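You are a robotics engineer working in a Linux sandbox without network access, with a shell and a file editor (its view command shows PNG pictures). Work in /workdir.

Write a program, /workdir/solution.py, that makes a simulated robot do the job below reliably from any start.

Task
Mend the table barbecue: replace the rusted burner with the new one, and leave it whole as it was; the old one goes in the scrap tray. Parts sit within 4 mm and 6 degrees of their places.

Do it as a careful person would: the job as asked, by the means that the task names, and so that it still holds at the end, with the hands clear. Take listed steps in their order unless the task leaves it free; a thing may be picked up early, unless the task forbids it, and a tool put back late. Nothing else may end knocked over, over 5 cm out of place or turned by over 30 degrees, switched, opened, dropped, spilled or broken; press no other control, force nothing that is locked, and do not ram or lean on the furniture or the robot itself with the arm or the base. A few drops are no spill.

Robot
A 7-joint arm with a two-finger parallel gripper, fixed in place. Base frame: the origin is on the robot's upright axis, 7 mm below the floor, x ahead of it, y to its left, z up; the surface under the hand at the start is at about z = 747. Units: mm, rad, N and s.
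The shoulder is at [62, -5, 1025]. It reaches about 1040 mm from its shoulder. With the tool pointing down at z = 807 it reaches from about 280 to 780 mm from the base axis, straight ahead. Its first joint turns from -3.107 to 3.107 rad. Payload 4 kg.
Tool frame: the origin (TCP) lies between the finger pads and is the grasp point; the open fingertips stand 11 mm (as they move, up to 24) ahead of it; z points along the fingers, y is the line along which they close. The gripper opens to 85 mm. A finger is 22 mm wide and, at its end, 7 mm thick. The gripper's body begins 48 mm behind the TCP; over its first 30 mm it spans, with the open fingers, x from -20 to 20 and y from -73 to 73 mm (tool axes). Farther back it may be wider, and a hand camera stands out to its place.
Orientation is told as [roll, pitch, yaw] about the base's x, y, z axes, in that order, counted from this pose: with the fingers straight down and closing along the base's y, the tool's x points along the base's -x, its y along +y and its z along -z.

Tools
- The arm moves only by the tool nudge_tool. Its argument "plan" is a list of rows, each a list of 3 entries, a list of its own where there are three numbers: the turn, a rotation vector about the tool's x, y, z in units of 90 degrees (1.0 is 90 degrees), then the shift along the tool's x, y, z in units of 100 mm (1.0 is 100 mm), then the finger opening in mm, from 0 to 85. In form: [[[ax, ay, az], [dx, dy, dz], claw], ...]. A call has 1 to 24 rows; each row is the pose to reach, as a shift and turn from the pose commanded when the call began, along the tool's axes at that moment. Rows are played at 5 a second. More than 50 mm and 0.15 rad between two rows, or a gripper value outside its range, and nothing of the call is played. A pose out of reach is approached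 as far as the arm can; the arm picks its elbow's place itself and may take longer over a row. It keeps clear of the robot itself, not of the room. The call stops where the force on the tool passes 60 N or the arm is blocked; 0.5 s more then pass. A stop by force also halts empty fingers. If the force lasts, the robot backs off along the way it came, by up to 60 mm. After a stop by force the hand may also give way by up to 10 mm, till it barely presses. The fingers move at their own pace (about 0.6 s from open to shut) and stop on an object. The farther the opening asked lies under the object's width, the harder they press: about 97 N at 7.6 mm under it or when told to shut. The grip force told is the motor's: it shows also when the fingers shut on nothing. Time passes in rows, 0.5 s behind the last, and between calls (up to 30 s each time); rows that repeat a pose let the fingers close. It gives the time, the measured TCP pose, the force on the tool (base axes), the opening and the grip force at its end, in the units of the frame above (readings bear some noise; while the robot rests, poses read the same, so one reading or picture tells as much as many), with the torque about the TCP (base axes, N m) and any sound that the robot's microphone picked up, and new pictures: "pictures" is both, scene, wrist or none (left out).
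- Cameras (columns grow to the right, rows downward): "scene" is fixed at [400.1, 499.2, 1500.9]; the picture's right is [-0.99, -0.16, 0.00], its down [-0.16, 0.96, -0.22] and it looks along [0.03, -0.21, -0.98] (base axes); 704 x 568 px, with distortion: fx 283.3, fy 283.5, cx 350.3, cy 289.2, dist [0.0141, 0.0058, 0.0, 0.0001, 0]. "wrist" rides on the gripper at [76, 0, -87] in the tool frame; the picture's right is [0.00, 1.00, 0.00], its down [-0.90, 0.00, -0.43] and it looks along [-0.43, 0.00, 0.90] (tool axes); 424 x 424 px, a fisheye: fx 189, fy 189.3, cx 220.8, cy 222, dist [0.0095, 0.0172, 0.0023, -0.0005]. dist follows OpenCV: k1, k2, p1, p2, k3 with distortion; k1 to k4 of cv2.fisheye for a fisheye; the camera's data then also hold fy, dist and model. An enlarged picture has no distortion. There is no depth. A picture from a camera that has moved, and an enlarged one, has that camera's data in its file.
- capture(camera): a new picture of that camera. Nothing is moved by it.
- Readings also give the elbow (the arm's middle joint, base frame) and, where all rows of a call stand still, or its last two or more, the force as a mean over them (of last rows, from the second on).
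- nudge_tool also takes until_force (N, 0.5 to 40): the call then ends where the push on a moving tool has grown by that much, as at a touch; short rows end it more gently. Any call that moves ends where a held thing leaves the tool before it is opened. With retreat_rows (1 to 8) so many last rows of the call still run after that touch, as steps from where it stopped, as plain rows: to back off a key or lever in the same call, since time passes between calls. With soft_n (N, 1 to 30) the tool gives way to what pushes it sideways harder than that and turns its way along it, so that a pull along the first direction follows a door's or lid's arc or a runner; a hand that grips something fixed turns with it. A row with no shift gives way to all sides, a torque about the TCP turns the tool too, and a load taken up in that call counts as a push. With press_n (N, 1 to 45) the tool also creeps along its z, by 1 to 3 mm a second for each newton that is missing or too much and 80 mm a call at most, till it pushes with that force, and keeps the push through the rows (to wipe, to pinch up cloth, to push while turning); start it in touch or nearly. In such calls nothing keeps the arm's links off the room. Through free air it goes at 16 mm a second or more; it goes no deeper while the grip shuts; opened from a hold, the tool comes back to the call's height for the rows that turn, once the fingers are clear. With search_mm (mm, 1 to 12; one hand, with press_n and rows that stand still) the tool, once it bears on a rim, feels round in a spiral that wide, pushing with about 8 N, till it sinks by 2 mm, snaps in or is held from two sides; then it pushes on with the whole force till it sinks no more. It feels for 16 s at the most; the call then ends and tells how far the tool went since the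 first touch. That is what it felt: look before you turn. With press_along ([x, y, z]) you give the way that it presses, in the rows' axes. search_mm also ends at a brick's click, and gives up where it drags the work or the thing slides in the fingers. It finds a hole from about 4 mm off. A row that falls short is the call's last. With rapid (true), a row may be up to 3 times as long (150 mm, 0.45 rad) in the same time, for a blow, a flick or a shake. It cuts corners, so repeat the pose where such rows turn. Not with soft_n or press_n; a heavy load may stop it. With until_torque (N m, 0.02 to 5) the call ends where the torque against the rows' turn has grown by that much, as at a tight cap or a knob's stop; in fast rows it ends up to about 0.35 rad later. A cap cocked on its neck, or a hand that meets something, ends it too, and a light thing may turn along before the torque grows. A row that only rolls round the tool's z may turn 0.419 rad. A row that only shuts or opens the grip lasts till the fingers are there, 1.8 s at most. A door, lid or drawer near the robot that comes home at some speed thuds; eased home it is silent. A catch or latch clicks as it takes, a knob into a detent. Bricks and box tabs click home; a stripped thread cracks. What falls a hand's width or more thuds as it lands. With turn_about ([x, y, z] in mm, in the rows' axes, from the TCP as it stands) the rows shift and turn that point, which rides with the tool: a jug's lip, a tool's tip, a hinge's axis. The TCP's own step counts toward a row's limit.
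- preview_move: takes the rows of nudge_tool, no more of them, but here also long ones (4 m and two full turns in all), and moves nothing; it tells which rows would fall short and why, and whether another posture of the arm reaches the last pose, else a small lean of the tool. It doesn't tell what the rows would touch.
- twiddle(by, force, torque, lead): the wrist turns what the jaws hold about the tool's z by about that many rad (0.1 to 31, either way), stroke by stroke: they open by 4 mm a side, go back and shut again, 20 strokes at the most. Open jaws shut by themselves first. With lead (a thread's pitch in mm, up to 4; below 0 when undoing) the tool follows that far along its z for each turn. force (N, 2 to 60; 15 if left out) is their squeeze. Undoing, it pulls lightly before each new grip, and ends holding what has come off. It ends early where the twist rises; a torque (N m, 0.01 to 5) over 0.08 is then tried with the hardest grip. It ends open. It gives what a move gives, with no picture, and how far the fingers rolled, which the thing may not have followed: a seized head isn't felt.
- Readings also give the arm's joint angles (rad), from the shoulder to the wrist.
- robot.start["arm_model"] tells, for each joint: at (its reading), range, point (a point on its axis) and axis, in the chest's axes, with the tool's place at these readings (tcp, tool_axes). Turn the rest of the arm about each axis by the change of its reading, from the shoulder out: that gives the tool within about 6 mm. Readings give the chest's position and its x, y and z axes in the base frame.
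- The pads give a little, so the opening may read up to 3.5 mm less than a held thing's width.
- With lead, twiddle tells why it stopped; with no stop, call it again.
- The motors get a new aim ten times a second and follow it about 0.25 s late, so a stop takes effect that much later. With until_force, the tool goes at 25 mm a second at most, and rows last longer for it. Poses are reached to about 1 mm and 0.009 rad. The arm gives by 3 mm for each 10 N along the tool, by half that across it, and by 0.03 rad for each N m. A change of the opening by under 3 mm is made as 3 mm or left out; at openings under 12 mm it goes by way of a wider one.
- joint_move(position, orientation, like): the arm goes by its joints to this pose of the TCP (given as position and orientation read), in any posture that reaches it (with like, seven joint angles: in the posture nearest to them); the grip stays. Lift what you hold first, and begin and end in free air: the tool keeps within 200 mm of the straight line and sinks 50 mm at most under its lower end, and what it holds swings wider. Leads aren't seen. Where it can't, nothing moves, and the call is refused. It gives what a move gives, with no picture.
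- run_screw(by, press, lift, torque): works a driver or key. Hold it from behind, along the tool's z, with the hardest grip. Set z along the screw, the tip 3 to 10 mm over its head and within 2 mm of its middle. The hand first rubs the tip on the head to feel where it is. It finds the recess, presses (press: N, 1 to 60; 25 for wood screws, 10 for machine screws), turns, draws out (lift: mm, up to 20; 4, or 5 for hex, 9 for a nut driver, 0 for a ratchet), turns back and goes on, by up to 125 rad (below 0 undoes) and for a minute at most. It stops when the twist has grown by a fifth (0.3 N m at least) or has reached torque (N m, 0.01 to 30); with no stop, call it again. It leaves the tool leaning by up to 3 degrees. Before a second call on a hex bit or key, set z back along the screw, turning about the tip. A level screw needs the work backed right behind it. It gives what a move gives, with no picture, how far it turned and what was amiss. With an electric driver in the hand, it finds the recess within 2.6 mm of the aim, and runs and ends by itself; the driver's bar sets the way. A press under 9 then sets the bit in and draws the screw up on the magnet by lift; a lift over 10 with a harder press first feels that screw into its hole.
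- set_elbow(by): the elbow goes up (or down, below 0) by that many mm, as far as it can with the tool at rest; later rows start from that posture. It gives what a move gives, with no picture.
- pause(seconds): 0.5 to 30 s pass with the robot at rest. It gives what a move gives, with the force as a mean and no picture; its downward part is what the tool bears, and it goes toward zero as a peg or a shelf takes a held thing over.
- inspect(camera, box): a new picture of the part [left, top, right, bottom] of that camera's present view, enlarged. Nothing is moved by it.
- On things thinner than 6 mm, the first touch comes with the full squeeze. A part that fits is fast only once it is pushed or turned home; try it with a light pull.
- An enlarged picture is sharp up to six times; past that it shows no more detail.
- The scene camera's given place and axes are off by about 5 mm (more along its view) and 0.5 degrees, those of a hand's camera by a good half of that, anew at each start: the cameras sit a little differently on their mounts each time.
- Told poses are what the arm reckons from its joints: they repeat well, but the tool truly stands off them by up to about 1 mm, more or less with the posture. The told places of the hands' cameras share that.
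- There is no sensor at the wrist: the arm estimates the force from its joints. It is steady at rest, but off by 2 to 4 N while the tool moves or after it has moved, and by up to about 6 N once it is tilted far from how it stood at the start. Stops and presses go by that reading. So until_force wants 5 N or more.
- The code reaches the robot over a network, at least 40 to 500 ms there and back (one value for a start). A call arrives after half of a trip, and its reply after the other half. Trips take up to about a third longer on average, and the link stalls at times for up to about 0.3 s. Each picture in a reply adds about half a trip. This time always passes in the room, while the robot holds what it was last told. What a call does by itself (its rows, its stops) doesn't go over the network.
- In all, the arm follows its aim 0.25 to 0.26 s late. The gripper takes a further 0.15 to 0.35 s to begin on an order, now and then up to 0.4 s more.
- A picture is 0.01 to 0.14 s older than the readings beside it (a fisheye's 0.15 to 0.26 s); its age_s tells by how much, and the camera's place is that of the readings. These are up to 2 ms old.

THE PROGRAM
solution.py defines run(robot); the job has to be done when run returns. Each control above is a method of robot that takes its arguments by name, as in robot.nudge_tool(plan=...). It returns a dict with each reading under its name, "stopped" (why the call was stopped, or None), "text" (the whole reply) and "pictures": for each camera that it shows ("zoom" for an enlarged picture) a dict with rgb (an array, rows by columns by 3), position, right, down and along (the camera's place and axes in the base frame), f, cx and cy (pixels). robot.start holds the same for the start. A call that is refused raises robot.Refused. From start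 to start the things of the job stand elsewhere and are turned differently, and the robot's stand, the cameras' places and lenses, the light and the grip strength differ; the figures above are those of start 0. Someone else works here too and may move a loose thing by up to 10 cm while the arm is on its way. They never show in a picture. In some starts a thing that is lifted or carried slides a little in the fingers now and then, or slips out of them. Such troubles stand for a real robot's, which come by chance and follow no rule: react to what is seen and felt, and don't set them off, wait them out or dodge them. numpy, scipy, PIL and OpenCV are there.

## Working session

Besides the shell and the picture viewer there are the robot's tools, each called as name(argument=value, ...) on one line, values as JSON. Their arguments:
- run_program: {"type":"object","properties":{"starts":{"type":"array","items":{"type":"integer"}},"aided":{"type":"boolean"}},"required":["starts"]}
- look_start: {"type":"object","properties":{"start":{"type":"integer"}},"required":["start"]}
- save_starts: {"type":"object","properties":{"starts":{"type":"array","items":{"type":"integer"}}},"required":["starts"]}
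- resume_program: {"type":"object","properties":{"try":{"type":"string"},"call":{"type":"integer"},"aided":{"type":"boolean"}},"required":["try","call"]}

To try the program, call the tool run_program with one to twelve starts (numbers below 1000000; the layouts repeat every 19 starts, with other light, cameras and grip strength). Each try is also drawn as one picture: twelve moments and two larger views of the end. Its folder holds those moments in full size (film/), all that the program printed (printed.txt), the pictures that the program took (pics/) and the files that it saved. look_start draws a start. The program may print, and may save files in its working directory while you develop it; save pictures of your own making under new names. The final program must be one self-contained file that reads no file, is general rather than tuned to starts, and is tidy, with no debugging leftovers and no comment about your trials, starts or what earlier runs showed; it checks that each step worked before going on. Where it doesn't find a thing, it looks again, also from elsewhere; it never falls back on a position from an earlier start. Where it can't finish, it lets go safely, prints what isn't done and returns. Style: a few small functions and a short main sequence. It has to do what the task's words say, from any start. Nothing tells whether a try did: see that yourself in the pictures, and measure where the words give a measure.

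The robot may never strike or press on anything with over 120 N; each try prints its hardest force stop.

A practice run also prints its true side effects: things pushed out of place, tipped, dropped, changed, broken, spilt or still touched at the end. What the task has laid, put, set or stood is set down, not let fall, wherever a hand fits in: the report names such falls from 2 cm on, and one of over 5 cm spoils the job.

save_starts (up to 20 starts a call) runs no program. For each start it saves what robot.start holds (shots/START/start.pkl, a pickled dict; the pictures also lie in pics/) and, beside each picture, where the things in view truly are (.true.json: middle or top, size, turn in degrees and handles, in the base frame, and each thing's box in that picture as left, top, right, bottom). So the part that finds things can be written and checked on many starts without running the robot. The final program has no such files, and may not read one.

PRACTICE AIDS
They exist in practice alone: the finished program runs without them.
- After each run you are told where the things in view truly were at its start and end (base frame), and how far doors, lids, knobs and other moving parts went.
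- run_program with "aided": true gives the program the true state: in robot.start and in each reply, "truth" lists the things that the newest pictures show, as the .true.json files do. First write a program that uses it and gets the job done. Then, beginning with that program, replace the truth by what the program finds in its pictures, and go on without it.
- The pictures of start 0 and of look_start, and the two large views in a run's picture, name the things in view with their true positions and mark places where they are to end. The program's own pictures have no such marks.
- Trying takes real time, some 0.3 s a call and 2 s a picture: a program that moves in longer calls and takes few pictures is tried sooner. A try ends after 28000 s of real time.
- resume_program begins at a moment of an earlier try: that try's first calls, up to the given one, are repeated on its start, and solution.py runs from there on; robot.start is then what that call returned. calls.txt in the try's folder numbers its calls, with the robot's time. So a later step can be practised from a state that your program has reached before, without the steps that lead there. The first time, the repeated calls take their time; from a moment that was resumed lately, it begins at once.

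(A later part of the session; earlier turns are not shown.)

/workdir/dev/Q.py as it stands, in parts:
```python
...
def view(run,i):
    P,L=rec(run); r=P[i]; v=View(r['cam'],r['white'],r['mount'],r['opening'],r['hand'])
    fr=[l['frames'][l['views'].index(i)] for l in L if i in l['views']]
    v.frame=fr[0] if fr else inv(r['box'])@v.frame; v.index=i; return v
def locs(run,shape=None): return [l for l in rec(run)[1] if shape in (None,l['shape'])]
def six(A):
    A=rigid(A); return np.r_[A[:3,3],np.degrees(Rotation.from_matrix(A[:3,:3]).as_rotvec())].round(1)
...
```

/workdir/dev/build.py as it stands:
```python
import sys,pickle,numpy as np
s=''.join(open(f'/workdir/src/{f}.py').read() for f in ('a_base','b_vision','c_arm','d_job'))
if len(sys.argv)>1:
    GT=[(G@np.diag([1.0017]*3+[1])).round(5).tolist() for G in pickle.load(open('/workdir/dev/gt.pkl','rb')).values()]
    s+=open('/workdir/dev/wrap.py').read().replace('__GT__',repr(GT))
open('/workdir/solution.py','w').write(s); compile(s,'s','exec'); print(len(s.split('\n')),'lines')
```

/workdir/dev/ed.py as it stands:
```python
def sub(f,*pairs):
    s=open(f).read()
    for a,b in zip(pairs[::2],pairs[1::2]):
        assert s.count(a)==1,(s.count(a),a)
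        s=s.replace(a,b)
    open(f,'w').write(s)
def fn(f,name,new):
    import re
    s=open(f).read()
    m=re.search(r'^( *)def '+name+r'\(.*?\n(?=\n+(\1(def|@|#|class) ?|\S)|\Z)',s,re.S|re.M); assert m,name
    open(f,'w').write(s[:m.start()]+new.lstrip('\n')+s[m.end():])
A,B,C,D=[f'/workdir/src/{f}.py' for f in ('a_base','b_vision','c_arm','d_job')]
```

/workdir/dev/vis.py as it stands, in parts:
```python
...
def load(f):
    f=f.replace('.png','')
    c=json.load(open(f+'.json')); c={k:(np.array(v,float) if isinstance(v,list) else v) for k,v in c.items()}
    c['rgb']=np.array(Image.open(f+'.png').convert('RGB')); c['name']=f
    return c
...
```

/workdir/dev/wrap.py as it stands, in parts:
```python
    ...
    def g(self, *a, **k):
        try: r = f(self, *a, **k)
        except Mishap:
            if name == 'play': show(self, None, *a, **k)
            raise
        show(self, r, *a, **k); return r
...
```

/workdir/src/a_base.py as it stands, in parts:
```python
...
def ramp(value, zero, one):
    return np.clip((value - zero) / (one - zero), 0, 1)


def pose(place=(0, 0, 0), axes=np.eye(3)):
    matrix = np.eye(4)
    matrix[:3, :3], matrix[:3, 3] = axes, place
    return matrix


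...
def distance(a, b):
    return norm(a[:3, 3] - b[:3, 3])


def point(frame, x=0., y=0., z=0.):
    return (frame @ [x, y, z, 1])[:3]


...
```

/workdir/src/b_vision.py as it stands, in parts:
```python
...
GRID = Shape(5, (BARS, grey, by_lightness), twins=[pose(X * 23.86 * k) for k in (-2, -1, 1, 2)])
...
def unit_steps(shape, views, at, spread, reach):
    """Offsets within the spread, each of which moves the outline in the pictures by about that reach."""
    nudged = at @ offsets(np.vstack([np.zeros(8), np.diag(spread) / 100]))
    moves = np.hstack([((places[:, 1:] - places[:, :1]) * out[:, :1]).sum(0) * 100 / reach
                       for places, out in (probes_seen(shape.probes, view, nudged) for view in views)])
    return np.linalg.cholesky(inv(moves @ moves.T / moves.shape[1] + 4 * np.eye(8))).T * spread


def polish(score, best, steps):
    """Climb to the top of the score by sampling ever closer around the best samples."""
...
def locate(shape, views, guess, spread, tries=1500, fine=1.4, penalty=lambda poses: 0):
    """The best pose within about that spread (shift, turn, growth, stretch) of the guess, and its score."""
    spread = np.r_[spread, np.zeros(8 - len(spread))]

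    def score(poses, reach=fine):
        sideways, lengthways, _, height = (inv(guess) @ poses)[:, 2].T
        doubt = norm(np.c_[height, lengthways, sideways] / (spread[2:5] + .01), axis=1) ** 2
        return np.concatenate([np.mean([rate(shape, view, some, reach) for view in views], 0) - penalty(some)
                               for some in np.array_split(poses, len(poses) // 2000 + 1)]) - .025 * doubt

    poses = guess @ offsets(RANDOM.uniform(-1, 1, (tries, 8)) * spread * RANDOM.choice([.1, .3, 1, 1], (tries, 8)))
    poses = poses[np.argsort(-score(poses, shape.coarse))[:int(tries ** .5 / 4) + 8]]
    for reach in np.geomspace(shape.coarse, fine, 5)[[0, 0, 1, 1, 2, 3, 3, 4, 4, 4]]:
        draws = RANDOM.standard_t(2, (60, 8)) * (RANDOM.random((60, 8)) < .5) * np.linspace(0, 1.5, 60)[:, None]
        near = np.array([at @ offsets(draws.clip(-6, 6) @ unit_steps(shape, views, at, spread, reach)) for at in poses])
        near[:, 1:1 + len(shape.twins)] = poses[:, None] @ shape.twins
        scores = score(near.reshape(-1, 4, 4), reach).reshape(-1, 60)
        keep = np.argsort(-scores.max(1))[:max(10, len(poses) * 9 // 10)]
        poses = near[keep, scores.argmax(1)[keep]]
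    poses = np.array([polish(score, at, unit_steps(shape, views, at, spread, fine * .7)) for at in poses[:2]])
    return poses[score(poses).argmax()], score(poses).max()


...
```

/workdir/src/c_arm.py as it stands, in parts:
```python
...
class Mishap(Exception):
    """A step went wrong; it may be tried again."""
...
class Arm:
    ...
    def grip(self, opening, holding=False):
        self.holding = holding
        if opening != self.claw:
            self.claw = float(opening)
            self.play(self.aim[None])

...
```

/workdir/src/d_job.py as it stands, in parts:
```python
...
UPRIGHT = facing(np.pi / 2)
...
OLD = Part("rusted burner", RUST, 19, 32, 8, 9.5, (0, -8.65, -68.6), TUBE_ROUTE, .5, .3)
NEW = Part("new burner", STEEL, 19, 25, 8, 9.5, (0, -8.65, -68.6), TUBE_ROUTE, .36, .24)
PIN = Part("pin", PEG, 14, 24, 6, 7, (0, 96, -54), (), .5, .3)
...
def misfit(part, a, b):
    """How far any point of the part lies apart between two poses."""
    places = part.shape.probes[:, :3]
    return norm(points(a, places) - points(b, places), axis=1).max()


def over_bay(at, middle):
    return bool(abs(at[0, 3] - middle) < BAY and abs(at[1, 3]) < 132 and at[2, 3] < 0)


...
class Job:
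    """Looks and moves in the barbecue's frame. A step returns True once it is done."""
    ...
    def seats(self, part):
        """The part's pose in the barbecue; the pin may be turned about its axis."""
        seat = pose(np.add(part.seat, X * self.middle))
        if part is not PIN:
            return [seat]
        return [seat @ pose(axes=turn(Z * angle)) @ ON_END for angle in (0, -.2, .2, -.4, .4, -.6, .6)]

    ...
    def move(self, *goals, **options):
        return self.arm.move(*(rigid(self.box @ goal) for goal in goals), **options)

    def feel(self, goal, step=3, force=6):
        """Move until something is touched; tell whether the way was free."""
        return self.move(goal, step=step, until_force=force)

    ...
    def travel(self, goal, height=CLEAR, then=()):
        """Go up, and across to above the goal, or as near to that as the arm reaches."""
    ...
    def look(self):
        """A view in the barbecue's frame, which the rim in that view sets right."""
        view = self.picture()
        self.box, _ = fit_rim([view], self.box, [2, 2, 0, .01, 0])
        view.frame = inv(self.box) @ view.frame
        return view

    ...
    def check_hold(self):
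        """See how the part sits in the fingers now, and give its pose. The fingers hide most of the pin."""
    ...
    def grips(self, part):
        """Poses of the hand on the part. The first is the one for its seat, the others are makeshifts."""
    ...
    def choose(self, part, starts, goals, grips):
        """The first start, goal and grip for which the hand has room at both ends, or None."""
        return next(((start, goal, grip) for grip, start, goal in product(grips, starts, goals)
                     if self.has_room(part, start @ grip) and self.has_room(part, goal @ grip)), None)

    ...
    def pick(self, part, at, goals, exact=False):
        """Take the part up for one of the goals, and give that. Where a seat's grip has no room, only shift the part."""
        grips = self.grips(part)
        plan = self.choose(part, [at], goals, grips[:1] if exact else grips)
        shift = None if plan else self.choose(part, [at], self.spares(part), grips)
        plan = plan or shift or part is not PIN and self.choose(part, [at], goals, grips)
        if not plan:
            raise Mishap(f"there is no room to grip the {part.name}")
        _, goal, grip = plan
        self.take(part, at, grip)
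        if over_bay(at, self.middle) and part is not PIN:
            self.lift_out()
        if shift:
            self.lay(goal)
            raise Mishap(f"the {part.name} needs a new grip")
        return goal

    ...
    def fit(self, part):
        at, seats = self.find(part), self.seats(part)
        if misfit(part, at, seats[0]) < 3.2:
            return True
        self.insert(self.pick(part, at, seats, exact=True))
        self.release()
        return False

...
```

View /workdir/pics/a.png

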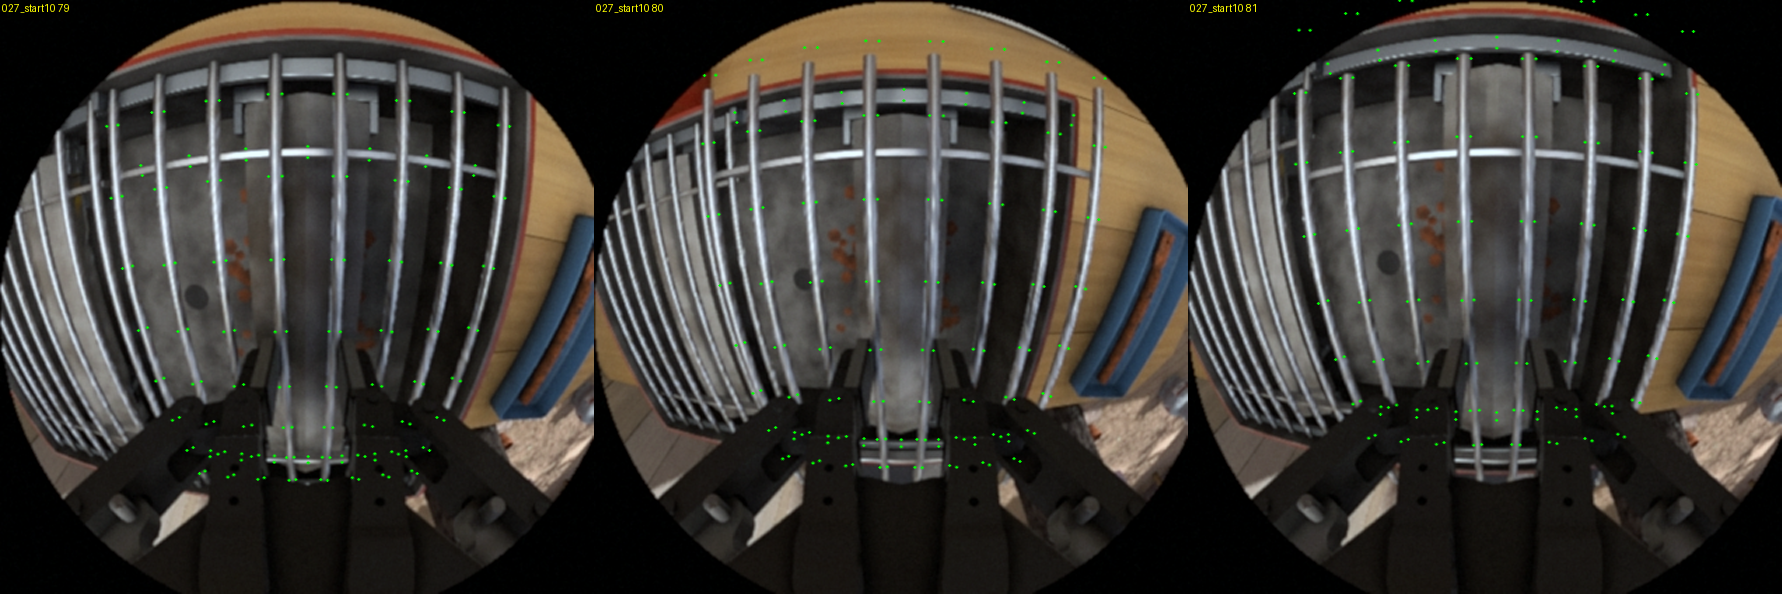

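save_starts(starts=[34,53,26,19])

```text
shots/34: start.pkl, pics/000_scene.true.json, pics/000_wrist.true.json
shots/53: start.pkl, pics/000_scene.true.json, pics/000_wrist.true.json
shots/26: start.pkl, pics/000_scene.true.json, pics/000_wrist.true.json
shots/19: start.pkl, pics/000_scene.true.json, pics/000_wrist.true.json
```

```bash
cd /workdir && ls shots; ls dev; python3 - <<'E'
import json,glob
for n in (15,34,53,7,26,0,19):
    fs=glob.glob(f'/workdir/shots/{n}/pics/*scene.true.json')
    if not fs: print(n,'none'); continue
    T=json.load(open(fs[0])); T=T if isinstance(T,list) else T.get('things',T)
    print(n,[(t['name'],t.get('centre'),t.get('size'),t.get('yaw')) for t in T if t['name'] in('burner','wire grate')])
E
```

```text
0
1
10
11
12
13
14
15
16
17
18
19
2
26
3
34
4
5
53
6
7
8
9
P.py
Q.py
aided.py
aided2.py
aided3.py
build.py
cal.pkl
ed.py
ev.py
gt.pkl
gt.py
head.py
lay.py
lg.sh
lib0.py
lib1.py
m1.py
m2.py
meas.py
mont.py
pin.py
q10.json
rec.py
slides.py
t.py
t2.py
t3.py
t4.py
t5.py
t6.py
t7.py
t8.py
t9.py
vis.py
wrap.py
15 [('burner', [465.0, 404.0, 745.0], [26.0, 237.0, 19.0], -40.0), ('wire grate', [230.0, 598.0, 849.0], [174.0, 263.0, 13.0], -40.0), ('wire grate', [367.0, 481.0, 849.0], [174.0, 263.0, 13.0], -40.0)]
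34 [('burner', [465.0, 404.0, 745.0], [26.0, 237.0, 19.0], -39.0), ('wire grate', [229.0, 598.0, 849.0], [174.0, 263.0, 13.0], -40.0), ('wire grate', [367.0, 481.0, 849.0], [174.0, 263.0, 13.0], -40.0)]
53 [('wire grate', [230.0, 598.0, 849.0], [174.0, 263.0, 13.0], -40.0), ('wire grate', [367.0, 481.0, 849.0], [174.0, 263.0, 13.0], -40.0)]
7 [('burner', [450.0, 294.0, 806.0], [26.0, 232.0, 19.0], -93.0), ('burner', [503.0, -15.0, 756.0], [26.0, 232.0, 19.0], -98.0), ('wire grate', [459.0, 293.0, 858.0], [170.0, 258.0, 13.0], -93.0), ('wire grate', [450.0, 116.0, 858.0], [170.0, 258.0, 13.0], -93.0)]
26 [('burner', [450.0, 294.0, 806.0], [26.0, 232.0, 19.0], -93.0), ('burner', [503.0, -15.0, 756.0], [26.0, 232.0, 19.0], -98.0), ('wire grate', [459.0, 293.0, 858.0], [170.0, 258.0, 13.0], -93.0), ('wire grate', [450.0, 116.0, 858.0], [170.0, 258.0, 13.0], -93.0)]
0 [('burner', [190.0, 583.0, 802.0], [24.0, 215.0, 18.0], -45.0), ('burner', [415.0, 409.0, 756.0], [24.0, 215.0, 18.0], -42.0), ('wire grate', [196.0, 589.0, 851.0], [158.0, 239.0, 12.0], -45.0), ('wire grate', [312.0, 473.0, 851.0], [158.0, 239.0, 12.0], -45.0)]
19 [('burner', [415.0, 409.0, 756.0], [24.0, 215.0, 18.0], -42.0), ('wire grate', [196.0, 589.0, 851.0], [158.0, 239.0, 12.0], -45.0), ('wire grate', [312.0, 473.0, 851.0], [158.0, 239.0, 12.0], -45.0)]
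```

```bash
cd /workdir/dev && python3 - <<'E'
from ed import *
sub(B,'''    poses = np.array([polish(score, at, unit_steps(shape, views, at, spread, fine * .7)) for at in poses[:2]])
''','''    poses = np.array([polish(score, at, unit_steps(shape, views, at, spread, fine * .7)) for at in [guess, *poses[:2]]])
''')
fn(D,'take','''
    def reach_for(self, part, goal):
        """Bring the open fingers round the part."""
        near = goal @ pose(Z * -18)
        self.arm.grip(part.opening * self.size)
        self.travel(near)
        if not (self.feel(near, 10, 10) and self.feel(goal)):
            if distance(self.hand, goal) > 9:
                raise Mishap(f"something is in the way to the {part.name}")
            self.arm.grip(part.width * self.size + 2)  # leaning fingers get deeper when they are less open
            self.feel(goal, 1.5)

    def take(self, part, at, grip):
        self.reach_for(part, at @ grip)
        short = point(inv(self.hand) @ at @ grip) * [1, 0, 1]
        self.arm.grip(part.width * self.size - 9, holding=True)
        self.part, self.held = part, pose(short) @ inv(grip)
        if abs(self.arm.reply["opening"] - part.width * self.size) > 3.5:
            raise Mishap(f"the fingers missed the {part.name}")
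        if misfit(part, self.check_hold(), at) > 14:
            raise Mishap(f"the {part.name} has moved")

    def drag(self, part, at):
        """With open fingers, draw a part that is too near a wall for a grip away from that wall."""
        plan = self.choose(part, [at], [at], [grip @ pose(Z * -6) for grip in self.grips(part)])
        if plan:
            self.reach_for(part, at @ plan[2])
            away = at[:3, 0] * -np.sign(plan[2][0, 2])
            self.feel(pose(away * 22 + Z) @ self.hand, 3, 8)
            self.move(self.hand @ pose(Z * -18), step=6)
''')
sub(D,'''        if not plan:
            raise Mishap(f"there is no room to grip the {part.name}")''','''        if not plan:
            self.drag(part, at)
            raise Mishap(f"there is no room to grip the {part.name}")''',
'''def over_bay(at''','''def seated(part, at, seat):
    """Pictures tell a part's height less well than its place."""
    return norm((at - seat)[:2, 3]) < 2.8 and misfit(part, at, seat) < 6


def over_bay(at''',
'''        if misfit(part, at, seats[0]) < 3.2:''','''        if seated(part, at, seats[0]):''')
E
cat > t8.py <<'E'
from Q import *
GT={n:G@np.diag([1.0017]*3+[1]) for n,G in pickle.load(open('/workdir/dev/gt.pkl','rb')).items()}
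class R: pass
r=R(); r.start=pickle.load(open(f'/workdir/shots/15/start.pkl','rb')); j=Job(r); j.box=GT[15]; j.tray=locs('027_start15','BOWL')[-1]['at']; at=j.where[NEW]=locs('027_start15','STEEL')[-1]['at']
for dx in (0,-5,-10,-15,5,10):
    a=pose(X*dx)@at
    for back in 0,-6:
        p=j.choose(NEW,[a],[a],[g@pose(Z*back) for g in j.grips(NEW)]); print(dx,back,p and (six(a@p[2]@inv(pose(axes=UPRIGHT))),a[:3,0]*-np.sign(p[2][0,2])))
for i in 80,81:
    l=[l for l in locs('027_start10') if l['views']==[i]][0]; v=view('027_start10',i); g=l['guess'] if i==80 else pose(Y*-23)@l['guess']
    for k in range(4):
        T,q=locate(GRID,[v],g,l['spread']); print(six(T),q)
E
python3 t8.py
```

```text
0 0 None
0 -6 (array([222.5, -73.7, -98.7,  -0.2,  20.6,   1.2]), array([1.  , 0.02, 0.  ]))
-5 0 None
-5 -6 (array([217. ,   6.3, -99.2,  -0.3,  24.1,   1.2]), array([1.  , 0.02, 0.  ]))
-10 0 None
-10 -6 (array([213.2,   6.3, -99.7,  -0.3,  27.5,   1.2]), array([1.  , 0.02, 0.  ]))
-15 0 None
-15 -6 (array([ 210.2,  -33.6, -100.4,   -0.3,   30.9,    1.2]), array([1.  , 0.02, 0.  ]))
5 0 (array([ 223.7,    6.2, -104.3,   -0.2,   20.6,    1.2]), array([1.  , 0.02, 0.  ]))
5 -6 (array([225.8,   6.3, -98.7,  -0.2,  20.6,   1.2]), array([1.  , 0.02, 0.  ]))
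10 0 (array([ 227.8,    6.2, -104. ,   -0.2,   17.2,    1.2]), array([1.  , 0.02, 0.  ]))
10 -6 (array([229.6,   6.3, -98.2,  -0.2,  17.2,   1.2]), array([1.  , 0.02, 0.  ]))
[90.7  0.  28.  -0.4 -0.9 -0.3] 0.33840090104005544
[90.7  0.  27.9 -0.3 -0.9 -0.3] 0.3383370609616316
[90.7  0.  27.9 -0.3 -0.9 -0.3] 0.3383061591416295
[90.7  0.  28.  -0.3 -0.9 -0.3] 0.3384877113077907
[ 91.5 -21.6   7.5   0.8   0.2   0.3] 0.432316336573895
[ 91.5 -21.6   7.5   0.8   0.2   0.3] 0.43237103342215316
[ 91.5 -21.6   7.5   0.8   0.2   0.3] 0.4324092437570881
[ 91.5 -21.5   7.5   0.8   0.2   0.3] 0.4324236392833316
```

```bash
cd /workdir/dev && cat slides.py; python3 slides.py 2>&1 | tail -30
```

```text
from Q import *
from collections import Counter
N=Counter()
for d in sorted(glob.glob('/workdir/runs/0*/rec.pkl')):
    run=d.split('/')[-2]
    if int(run[:3])<int(sys.argv[1]): continue
    R=[r for r in pickle.load(open(d,'rb')) if isinstance(r,dict) and r.get('truth')]
    prev=None
    for r in R:
        H=r.get('hand'); o=r.get('opening')
        if H is None or o is None:
            if run[:3]=='021' and prev is None: print(r.keys()); break
            continue
        cur=None
        for t in r['truth']:
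            w={'wire grate':28.9,'flame tent':56.4,'burner':19,'rusted burner':19,'burner pin':14}.get(t['name'])
            if w and .88<o/w<1.1:
                c=point(inv(H),*t['centre'])
                if norm(c-[0,0,20])<30 and abs(c[1])<4: cur=(t['name'],c,t['tilt'],r['tag'],o,H)
        if cur and prev and cur[0]==prev[0] and abs(cur[4]-prev[4])<1.5:
            N[cur[0]]+=int(distance(cur[5],prev[5]))
            if norm(cur[1]-prev[1])>2.3 or (cur[0]!='burner pin' and abs(cur[2]-prev[2])>3): print(run,cur[0],prev[3],'->',cur[3],(cur[1]-prev[1]).round(1),prev[2],cur[2])
        prev=cur
print(N)
Traceback (most recent call last):
  File "/workdir/dev/slides.py", line 6, in <module>
    if int(run[:3])<int(sys.argv[1]): continue
                        ~~~~~~~~^^^
IndexError: list index out of range
```

```bash
cd /workdir/dev && python3 slides.py 14 2>&1 | tail -30 | cut -c1-200
```

```text
dict_keys(['tag', 'truth', 'at', 'axes', 'opening', 'TB', 'yaw', 's', 'cam', 'png'])
dict_keys(['tag', 'truth', 'at', 'axes', 'opening', 'TB', 'yaw', 's', 'cam', 'png'])
dict_keys(['tag', 'truth', 'at', 'axes', 'opening', 'TB', 'yaw', 's', 'cam', 'png'])
dict_keys(['tag', 'truth', 'at', 'axes', 'opening', 'TB', 'yaw', 's', 'cam', 'png'])
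022_start0 flame tent take_off flame tent -> take_off flame tent [-0.2  0.1  2.2] 3 9
022_start0 burner pin draw_pin -> draw_pin [-2.3 -3.2  0.8] 0 96
023_start0 burner pin fit_pin -> fit_pin [ 2.   2.8 -0.7] 90 1
023_start2 burner pin draw_pin -> draw_pin [-4.3  0.5 -0.1] 2 1
023_start2 burner fit new burner -> fit new burner [-0.6 -0.6 -0.9] 0 4
023_start2 burner pin fit_pin -> fit_pin [-1.6  0.3 -1.7] 7 106
024_start0 burner pin draw_pin -> draw_pin [-4.2 -3.9  1.5] 1 92
024_start1 wire grate take_off grate -> take_off grate [-0.2 -0.3  4.4] 0 0
025_start0 burner pin draw_pin -> draw_pin [-3.9 -3.3  2. ] 0 92
025_start0 burner pin fit_pin -> fit_pin [ 2.1  2.5 -0.7] 90 0
025_start0 burner pin fit_pin -> fit_pin [-2.2 -3.1 -0.1] 0 100
025_start2 burner pin draw_pin -> draw_pin [-2.3  0.8  0.2] 0 92
026_start10 rusted burner scrap -> scrap [-0.3  2.4 -1.3] 1 1
027_start10 wire grate fit grate -> fit grate [ 0.3 -0.4 -0.5] 1 5
027_start4 burner fit new burner -> fit new burner [-1.3 -0.6 -0. ] 0 4
027_start6 burner fit new burner -> fit new burner [ 2.  -1.2 -0.5] 0 0
027_start7 wire grate take_off grate -> take_off grate [ 0.7 -0.1  3.1] 0 0
Counter({'burner pin': 12895, 'rusted burner': 9621, 'flame tent': 6872, 'wire grate': 6695, 'burner': 6115})
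```

```bash
cd /workdir/dev && python3 - <<'E'
from ed import *
fn(D,'check_hold','''
    def check_hold(self):
        """See how the part sits in the fingers now, and give its pose. The fingers hide most of the pin."""
        part = self.part
        if part is not PIN:
            view, guess = self.look(), self.hand @ self.held
            spread = (0, 15, 3, .04) if part is OLD else (1, 15, 8, .2, .03, .01)
            at, score = locate(part.shape, [view], guess, spread,
                               penalty=lambda poses: .06 * ramp(abs((inv(guess) @ poses)[:, 1, 3]), 4, 20))
            if score < part.fair * .6:
                raise Mishap(f"the {part.name} is not in the hand as it should be")
            self.held = inv(self.hand) @ at
        return self.hand @ self.held
''')
E
cd .. && python3 dev/build.py dev
```

```text
1106 lines
```

run_program(starts=[34,26,22,27,28,30,31,35], aided=true)

```text
start 34: the program ran to its end; ended at 1408 s after 739 calls; force stops 0; side effects: none; picture: runs/029_start34/film.png
truly, at the start (base frame, mm): burner middle [465.0, 404.0, 745.0], turned -39.0 degrees; flame tent middle [229.0, 598.0, 830.0], turned -40.0 degrees; flame tent middle [367.0, 481.0, 830.0], turned -40.0 degrees; wire grate middle [229.0, 598.0, 849.0], turned -40.0 degrees; wire grate middle [367.0, 481.0, 849.0], turned -40.0 degrees; scrap top [600.0, 280.0, 739.0], turned -27.0 degrees; first barbecue dial middle [126.0, 476.0, 797.0], turned to 0.0 degrees (shut 0.0, open 90.0); second barbecue dial middle [264.0, 359.0, 797.0], turned to 0.0 degrees (shut 0.0, open 90.0); table barbecue middle [294.0, 535.0, 800.0], turned -40.0 degrees
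truly, at the end (base frame, mm): burner middle [362.0, 495.0, 796.0], turned -31.0 degrees; flame tent middle [230.0, 599.0, 830.0], turned -40.0 degrees; flame tent middle [227.0, 603.0, 880.0], turned -8.0 degrees; wire grate middle [230.0, 599.0, 849.0], turned -40.0 degrees; wire grate middle [233.0, 598.0, 863.0], turned -40.0 degrees; burner pin middle [432.0, 558.0, 799.0], turned -14.0 degrees; rusted burner middle [599.0, 281.0, 749.0], turned -27.0 degrees; scrap top [600.0, 280.0, 739.0], turned -27.0 degrees; second barbecue dial middle [267.0, 361.0, 797.0], turned to 0.0 degrees (shut 0.0, open 90.0); table barbecue middle [296.0, 536.0, 800.0], turned -40.0 degrees; first barbecue dial middle [128.0, 476.0, 797.0], turned to 0.0 degrees (shut 0.0, open 90.0); scrap tray middle [600.0, 280.0, 752.0], turned -27.0 degrees; leaflet middle [719.0, 575.0, 871.0], turned -36.0 degrees
truly, parts that move: first barbecue dial turns from 0 (shut) to 90 (open) degrees: 0 at the start, 0 to 0 on the way, 0 at the end; second barbecue dial turns from 0 (shut) to 90 (open) degrees: 0 at the start, 0 to 0 on the way, 0 at the end
214 MISHAP fit new burner : there is no room to grip the new burner
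247 MISHAP fit new burner : the new burner needs a new grip
291 fit new burner x 4
383 MISHAP fit_pin : the pin does not go into its hole
523 MISHAP fit_pin : the pin does not go into its hole
678 MISHAP fit_pin : the pin does not go into its hole
828 MISHAP fit_pin : the pin does not go into its hole
979 MISHAP fit_pin : the pin does not go into its hole
1130 MISHAP fit_pin : the pin does not go into its hole
1279 MISHAP fit_pin : the pin does not go into its hole
1403 fit_pin x 10
Stopped, as the pin does not go into its hole. Not done: pin the burner; put the flame tent back; put the grate back
1408 END grate[-87   2  -2]0/0 tent[-95   2  15]32/0 burner[ 76   7 -69]9/2 pin[ 89 100 -66]26/0 burner[ 393   -2 -115]13/0 tray[ 394   -2 -112]13/0

start 26: the program ran to its end; ended at 527 s after 247 calls; force stops 0; side effects: none; picture: runs/029_start26/film.png
truly, at the start (base frame, mm): burner middle [450.0, 294.0, 806.0], turned -93.0 degrees; burner middle [503.0, -15.0, 756.0], turned -98.0 degrees; flame tent middle [459.0, 293.0, 839.0], turned -93.0 degrees; flame tent middle [450.0, 116.0, 839.0], turned -93.0 degrees; wire grate middle [459.0, 293.0, 858.0], turned -93.0 degrees; wire grate middle [450.0, 116.0, 858.0], turned -93.0 degrees; scrap top [452.0, -153.0, 750.0], turned -80.0 degrees; scrap tray middle [452.0, -153.0, 764.0], turned -80.0 degrees; second barbecue dial middle [294.0, 123.0, 807.0], turned to 0.0 degrees (shut 0.0, open 90.0); table barbecue middle [449.0, 205.0, 810.0], turned -93.0 degrees; leaflet middle [773.0, -187.0, 888.0], turned -93.0 degrees
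truly, at the end (base frame, mm): burner middle [450.0, 293.0, 806.0], turned -93.0 degrees; flame tent middle [459.0, 293.0, 839.0], turned -93.0 degrees; flame tent middle [448.0, 114.0, 839.0], turned -93.0 degrees; wire grate middle [459.0, 293.0, 858.0], turned -93.0 degrees; wire grate middle [450.0, 114.0, 858.0], turned -93.0 degrees; rusted burner middle [453.0, -155.0, 760.0], turned -80.0 degrees; scrap top [452.0, -153.0, 750.0], turned -80.0 degrees; second barbecue dial middle [294.0, 123.0, 807.0], turned to 0.0 degrees (shut 0.0, open 90.0); table barbecue middle [448.0, 205.0, 810.0], turned -93.0 degrees; scrap tray middle [452.0, -153.0, 764.0], turned -80.0 degrees; first barbecue dial middle [302.0, 301.0, 807.0], turned to 0.0 degrees (shut 0.0, open 90.0)
truly, parts that move: second barbecue dial turns from 0 (shut) to 90 (open) degrees: 0 at the start, 0 to 0 on the way, 0 at the end; first barbecue dial turns from 0 (shut) to 90 (open) degrees: 0 at the start, 0 to 0 on the way, 0 at the end
279 MISHAP fit new burner : the new burner needs a new grip
337 fit new burner x 3
527 END grate[ 92   0 -16]-0/0 tent[ 92  -2 -35]-0/0 burner[ 363   16 -115]13/0 tray[ 361   15 -111]13/0

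start 22: the program ran to its end; ended at 438 s after 231 calls; force stops 0; side effects: none; picture: runs/029_start22/film.png
truly, at the start (base frame, mm): burner middle [495.0, 405.0, 754.0], turned 129.0 degrees; flame tent middle [241.0, 642.0, 839.0], turned -49.0 degrees; flame tent middle [361.0, 506.0, 839.0], turned -49.0 degrees; wire grate middle [241.0, 642.0, 859.0], turned -49.0 degrees; wire grate middle [361.0, 506.0, 859.0], turned -49.0 degrees; scrap top [562.0, 267.0, 748.0], turned -39.0 degrees; first barbecue dial middle [121.0, 536.0, 806.0], turned to 0.0 degrees (shut 0.0, open 90.0); second barbecue dial middle [241.0, 400.0, 806.0], turned to 0.0 degrees (shut 0.0, open 90.0)
truly, at the end (base frame, mm): flame tent middle [241.0, 642.0, 839.0], turned -49.0 degrees; flame tent middle [360.0, 504.0, 839.0], turned -48.0 degrees; wire grate middle [241.0, 642.0, 859.0], turned -49.0 degrees; wire grate middle [361.0, 507.0, 859.0], turned -49.0 degrees; rusted burner middle [560.0, 265.0, 758.0], turned -38.0 degrees; scrap top [562.0, 267.0, 748.0], turned -39.0 degrees; second barbecue dial middle [241.0, 400.0, 806.0], turned to 0.0 degrees (shut 0.0, open 90.0); table barbecue middle [296.0, 570.0, 809.0], turned -49.0 degrees; first barbecue dial middle [121.0, 536.0, 806.0], turned to 0.0 degrees (shut 0.0, open 90.0); scrap tray middle [562.0, 267.0, 762.0], turned -39.0 degrees; leaflet middle [760.0, 524.0, 879.0], turned -42.0 degrees
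truly, parts that move: first barbecue dial turns from 0 (shut) to 90 (open) degrees: 0 at the start, 0 to 0 on the way, 0 at the end; second barbecue dial turns from 0 (shut) to 90 (open) degrees: 0 at the start, 0 to 0 on the way, 0 at the end
437 END grate[ 89   1 -15]-0/0 tent[ 91  -2 -35]1/0 burner[ 90  -9 -69]-0/0 burner[ 399  -10 -115]11/0 tray[ 399   -7 -111]10/0

start 27: the program ran to its end; ended at 476 s after 250 calls; force stops 0; side effects: none; picture: runs/029_start27/film.png
truly, at the start (base frame, mm): burner middle [449.0, 281.0, 755.0], turned 139.0 degrees; flame tent middle [267.0, 568.0, 839.0], turned -49.0 degrees; flame tent middle [384.0, 433.0, 839.0], turned -49.0 degrees; wire grate middle [267.0, 568.0, 859.0], turned -49.0 degrees; wire grate middle [384.0, 433.0, 859.0], turned -49.0 degrees; scrap top [572.0, 198.0, 750.0], turned -58.0 degrees; second barbecue dial middle [265.0, 330.0, 807.0], turned to 0.0 degrees (shut 0.0, open 90.0); table barbecue middle [321.0, 497.0, 810.0], turned -49.0 degrees; first barbecue dial middle [148.0, 465.0, 807.0], turned to 0.0 degrees (shut 0.0, open 90.0); scrap tray middle [572.0, 198.0, 765.0], turned -58.0 degrees
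truly, at the end (base frame, mm): burner middle [260.0, 563.0, 806.0], turned -49.0 degrees; flame tent middle [267.0, 568.0, 839.0], turned -49.0 degrees; flame tent middle [383.0, 432.0, 839.0], turned -49.0 degrees; wire grate middle [267.0, 568.0, 859.0], turned -49.0 degrees; wire grate middle [385.0, 434.0, 859.0], turned -49.0 degrees; rusted burner middle [569.0, 198.0, 760.0], turned -57.0 degrees; scrap top [572.0, 198.0, 750.0], turned -58.0 degrees; second barbecue dial middle [265.0, 330.0, 807.0], turned to 0.0 degrees (shut 0.0, open 90.0); table barbecue middle [321.0, 497.0, 810.0], turned -49.0 degrees; first barbecue dial middle [148.0, 465.0, 807.0], turned to 0.0 degrees (shut 0.0, open 90.0); scrap tray middle [572.0, 198.0, 765.0], turned -58.0 degrees; leaflet middle [739.0, 504.0, 875.0], turned -59.0 degrees
truly, parts that move: second barbecue dial turns from 0 (shut) to 90 (open) degrees: 0 at the start, 0 to 0 on the way, 0 at the end; first barbecue dial turns from 0 (shut) to 90 (open) degrees: 0 at the start, 0 to 0 on the way, 0 at the end
235 MISHAP fit new burner : the new burner needs a new grip
311 fit new burner x 3
476 END grate[ 90   1 -15]0/0 tent[ 90  -1 -35]0/0 burner[ 90  -8 -69]0/0 burner[ 390  -14 -115]-8/0 tray[ 392  -12 -110]-9/0

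start 28: the program ran to its end; ended at 458 s after 255 calls; force stops 0; side effects: none; picture: runs/029_start28/film.png
truly, at the start (base frame, mm): burner middle [408.0, -357.0, 753.0], turned -125.0 degrees; flame tent middle [684.0, -146.0, 842.0], turned -131.0 degrees; flame tent middle [559.0, -288.0, 842.0], turned -131.0 degrees; wire grate middle [684.0, -146.0, 862.0], turned -131.0 degrees; wire grate middle [559.0, -288.0, 862.0], turned -131.0 degrees; scrap top [349.0, -481.0, 747.0], turned -129.0 degrees; first barbecue dial middle [558.0, -36.0, 808.0], turned to 0.0 degrees (shut 0.0, open 90.0); second barbecue dial middle [434.0, -179.0, 808.0], turned to 0.0 degrees (shut 0.0, open 90.0)
truly, at the end (base frame, mm): burner middle [677.0, -140.0, 807.0], turned -131.0 degrees; flame tent middle [683.0, -146.0, 842.0], turned -131.0 degrees; flame tent middle [558.0, -288.0, 842.0], turned -131.0 degrees; wire grate middle [683.0, -146.0, 862.0], turned -131.0 degrees; wire grate middle [559.0, -290.0, 862.0], turned -131.0 degrees; rusted burner middle [346.0, -480.0, 757.0], turned -130.0 degrees; scrap top [349.0, -481.0, 747.0], turned -129.0 degrees; second barbecue dial middle [434.0, -179.0, 808.0], turned to 0.0 degrees (shut 0.0, open 90.0); table barbecue middle [616.0, -213.0, 811.0], turned -131.0 degrees; scrap tray middle [349.0, -481.0, 762.0], turned -129.0 degrees; leaflet middle [671.0, -634.0, 875.0], turned -125.0 degrees
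truly, parts that move: first barbecue dial turns from 0 (shut) to 90 (open) degrees: 0 at the start, 0 to 0 on the way, 0 at the end; second barbecue dial turns from 0 (shut) to 90 (open) degrees: 0 at the start, 0 to 0 on the way, 0 at the end
236 MISHAP fit new burner : the new burner needs a new grip
281 fit new burner x 3
458 END grate[ 91   1 -16]0/0 tent[ 90  -1 -35]0/0 burner[ 90  -9 -68]0/0 burner[ 360  -32 -116]1/0 tray[ 359  -30 -111]2/0

start 30: the program ran to its end; ended at 613 s after 316 calls; force stops 0; side effects: none; picture: runs/029_start30/film.png
truly, at the start (base frame, mm): burner middle [287.0, 541.0, 800.0], turned -51.0 degrees; burner middle [575.0, 317.0, 751.0], turned -64.0 degrees; flame tent middle [293.0, 546.0, 831.0], turned -51.0 degrees; flame tent middle [401.0, 414.0, 831.0], turned -51.0 degrees; wire grate middle [293.0, 546.0, 850.0], turned -51.0 degrees; wire grate middle [401.0, 414.0, 850.0], turned -51.0 degrees; scrap top [626.0, 188.0, 746.0], turned -55.0 degrees; scrap tray middle [626.0, 188.0, 761.0], turned -55.0 degrees; second barbecue dial middle [285.0, 319.0, 801.0], turned to 0.0 degrees (shut 0.0, open 90.0)
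truly, at the end (base frame, mm): flame tent middle [293.0, 546.0, 831.0], turned -51.0 degrees; flame tent middle [400.0, 414.0, 831.0], turned -51.0 degrees; wire grate middle [293.0, 546.0, 850.0], turned -51.0 degrees; wire grate middle [401.0, 414.0, 850.0], turned -50.0 degrees; rusted burner middle [630.0, 190.0, 755.0], turned -54.0 degrees; scrap top [626.0, 188.0, 746.0], turned -55.0 degrees; second barbecue dial middle [285.0, 319.0, 801.0], turned to 0.0 degrees (shut 0.0, open 90.0); table barbecue middle [343.0, 476.0, 804.0], turned -51.0 degrees; first barbecue dial middle [177.0, 450.0, 801.0], turned to 0.0 degrees (shut 0.0, open 90.0); scrap tray middle [626.0, 188.0, 761.0], turned -55.0 degrees
truly, parts that move: second barbecue dial turns from 0 (shut) to 90 (open) degrees: 0 at the start, 0 to 0 on the way, 0 at the end; first barbecue dial turns from 0 (shut) to 90 (open) degrees: 0 at the start, 0 to 0 on the way, 0 at the end
137 MISHAP draw_pin : the part slipped out
160 draw_pin x 2
250 MISHAP fit new burner : the fingers missed the new burner
298 MISHAP fit new burner : the new burner needs a new grip
348 fit new burner x 4
395 MISHAP fit_pin : the pin needs a new grip
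492 fit_pin x 2
557 MISHAP fit grate : the part slipped out
607 fit grate x 3
613 END grate[ 90   0 -16]1/0 tent[ 89  -1 -36]-0/0 burner[ 90  -9 -68]-0/0 burner[ 424   37 -116]-3/0 tray[ 423   33 -109]-4/0

start 31: the program ran to its end; ended at 506 s after 283 calls; force stops 0; side effects: none; picture: runs/029_start31/film.png
truly, at the start (base frame, mm): burner middle [553.0, 44.0, 750.0], turned 80.0 degrees; flame tent middle [454.0, 366.0, 833.0], turned -86.0 degrees; flame tent middle [467.0, 190.0, 833.0], turned -86.0 degrees; wire grate middle [454.0, 366.0, 852.0], turned -86.0 degrees; wire grate middle [467.0, 190.0, 852.0], turned -86.0 degrees; scrap top [490.0, -92.0, 744.0], turned -77.0 degrees; table barbecue middle [454.0, 277.0, 804.0], turned -86.0 degrees; first barbecue dial middle [299.0, 354.0, 801.0], turned to 0.0 degrees (shut 0.0, open 90.0); second barbecue dial middle [312.0, 178.0, 801.0], turned to 0.0 degrees (shut 0.0, open 90.0)
truly, at the end (base frame, mm): flame tent middle [454.0, 366.0, 833.0], turned -86.0 degrees; flame tent middle [466.0, 190.0, 833.0], turned -86.0 degrees; wire grate middle [454.0, 366.0, 852.0], turned -86.0 degrees; wire grate middle [468.0, 189.0, 852.0], turned -86.0 degrees; rusted burner middle [496.0, -91.0, 754.0], turned -76.0 degrees; scrap top [490.0, -92.0, 744.0], turned -77.0 degrees; second barbecue dial middle [312.0, 178.0, 801.0], turned to 0.0 degrees (shut 0.0, open 90.0); table barbecue middle [454.0, 277.0, 804.0], turned -86.0 degrees; scrap tray middle [490.0, -92.0, 758.0], turned -77.0 degrees; first barbecue dial middle [299.0, 354.0, 801.0], turned to 0.0 degrees (shut 0.0, open 90.0); leaflet middle [804.0, 44.0, 880.0], turned -82.0 degrees
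truly, parts that move: first barbecue dial turns from 0 (shut) to 90 (open) degrees: 0 at the start, 0 to 0 on the way, 0 at the end; second barbecue dial turns from 0 (shut) to 90 (open) degrees: 0 at the start, 0 to 0 on the way, 0 at the end
240 MISHAP fit new burner : the new burner needs a new grip
310 fit new burner x 3
506 END grate[ 91   1 -16]-0/0 tent[ 90  -1 -35]-0/0 burner[ 90  -8 -69]-0/0 burner[ 378    9 -116]10/0 tray[ 378    2 -112]9/0

start 35: the program ran to its end; ended at 497 s after 261 calls; force stops 0; side effects: none; picture: runs/029_start35/film.png
truly, at the start (base frame, mm): burner middle [391.0, 213.0, 749.0], turned -46.0 degrees; flame tent middle [245.0, 517.0, 832.0], turned -51.0 degrees; flame tent middle [355.0, 380.0, 832.0], turned -51.0 degrees; wire grate middle [245.0, 517.0, 851.0], turned -51.0 degrees; wire grate middle [355.0, 380.0, 851.0], turned -51.0 degrees; scrap top [535.0, 136.0, 744.0], turned -37.0 degrees; second barbecue dial middle [235.0, 283.0, 800.0], turned to 0.0 degrees (shut 0.0, open 90.0); first barbecue dial middle [124.0, 420.0, 800.0], turned to 0.0 degrees (shut 0.0, open 90.0); table barbecue middle [296.0, 445.0, 803.0], turned -51.0 degrees
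truly, at the end (base frame, mm): flame tent middle [245.0, 517.0, 832.0], turned -51.0 degrees; flame tent middle [355.0, 380.0, 832.0], turned -51.0 degrees; wire grate middle [245.0, 517.0, 851.0], turned -51.0 degrees; wire grate middle [356.0, 380.0, 851.0], turned -51.0 degrees; rusted burner middle [536.0, 136.0, 753.0], turned -37.0 degrees; scrap top [535.0, 136.0, 744.0], turned -37.0 degrees; second barbecue dial middle [235.0, 283.0, 800.0], turned to 0.0 degrees (shut 0.0, open 90.0); table barbecue middle [296.0, 445.0, 803.0], turned -51.0 degrees; first barbecue dial middle [124.0, 420.0, 800.0], turned to 0.0 degrees (shut 0.0, open 90.0); scrap tray middle [535.0, 136.0, 759.0], turned -37.0 degrees; leaflet middle [729.0, 458.0, 873.0], turned -54.0 degrees
truly, parts that move: second barbecue dial turns from 0 (shut) to 90 (open) degrees: 0 at the start, 0 to 0 on the way, 0 at the end; first barbecue dial turns from 0 (shut) to 90 (open) degrees: 0 at the start, 0 to 0 on the way, 0 at the end
250 MISHAP fit new burner : the new burner needs a new grip
300 fit new burner x 3
406 MISHAP fit flame tent : the part slipped out
453 fit flame tent x 3
496 END grate[ 90   0 -16]0/0 tent[ 90   0 -35]0/0 burner[ 90  -7 -69]0/0 burner[ 399  -13 -116]14/0 tray[ 398  -13 -109]14/0
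```

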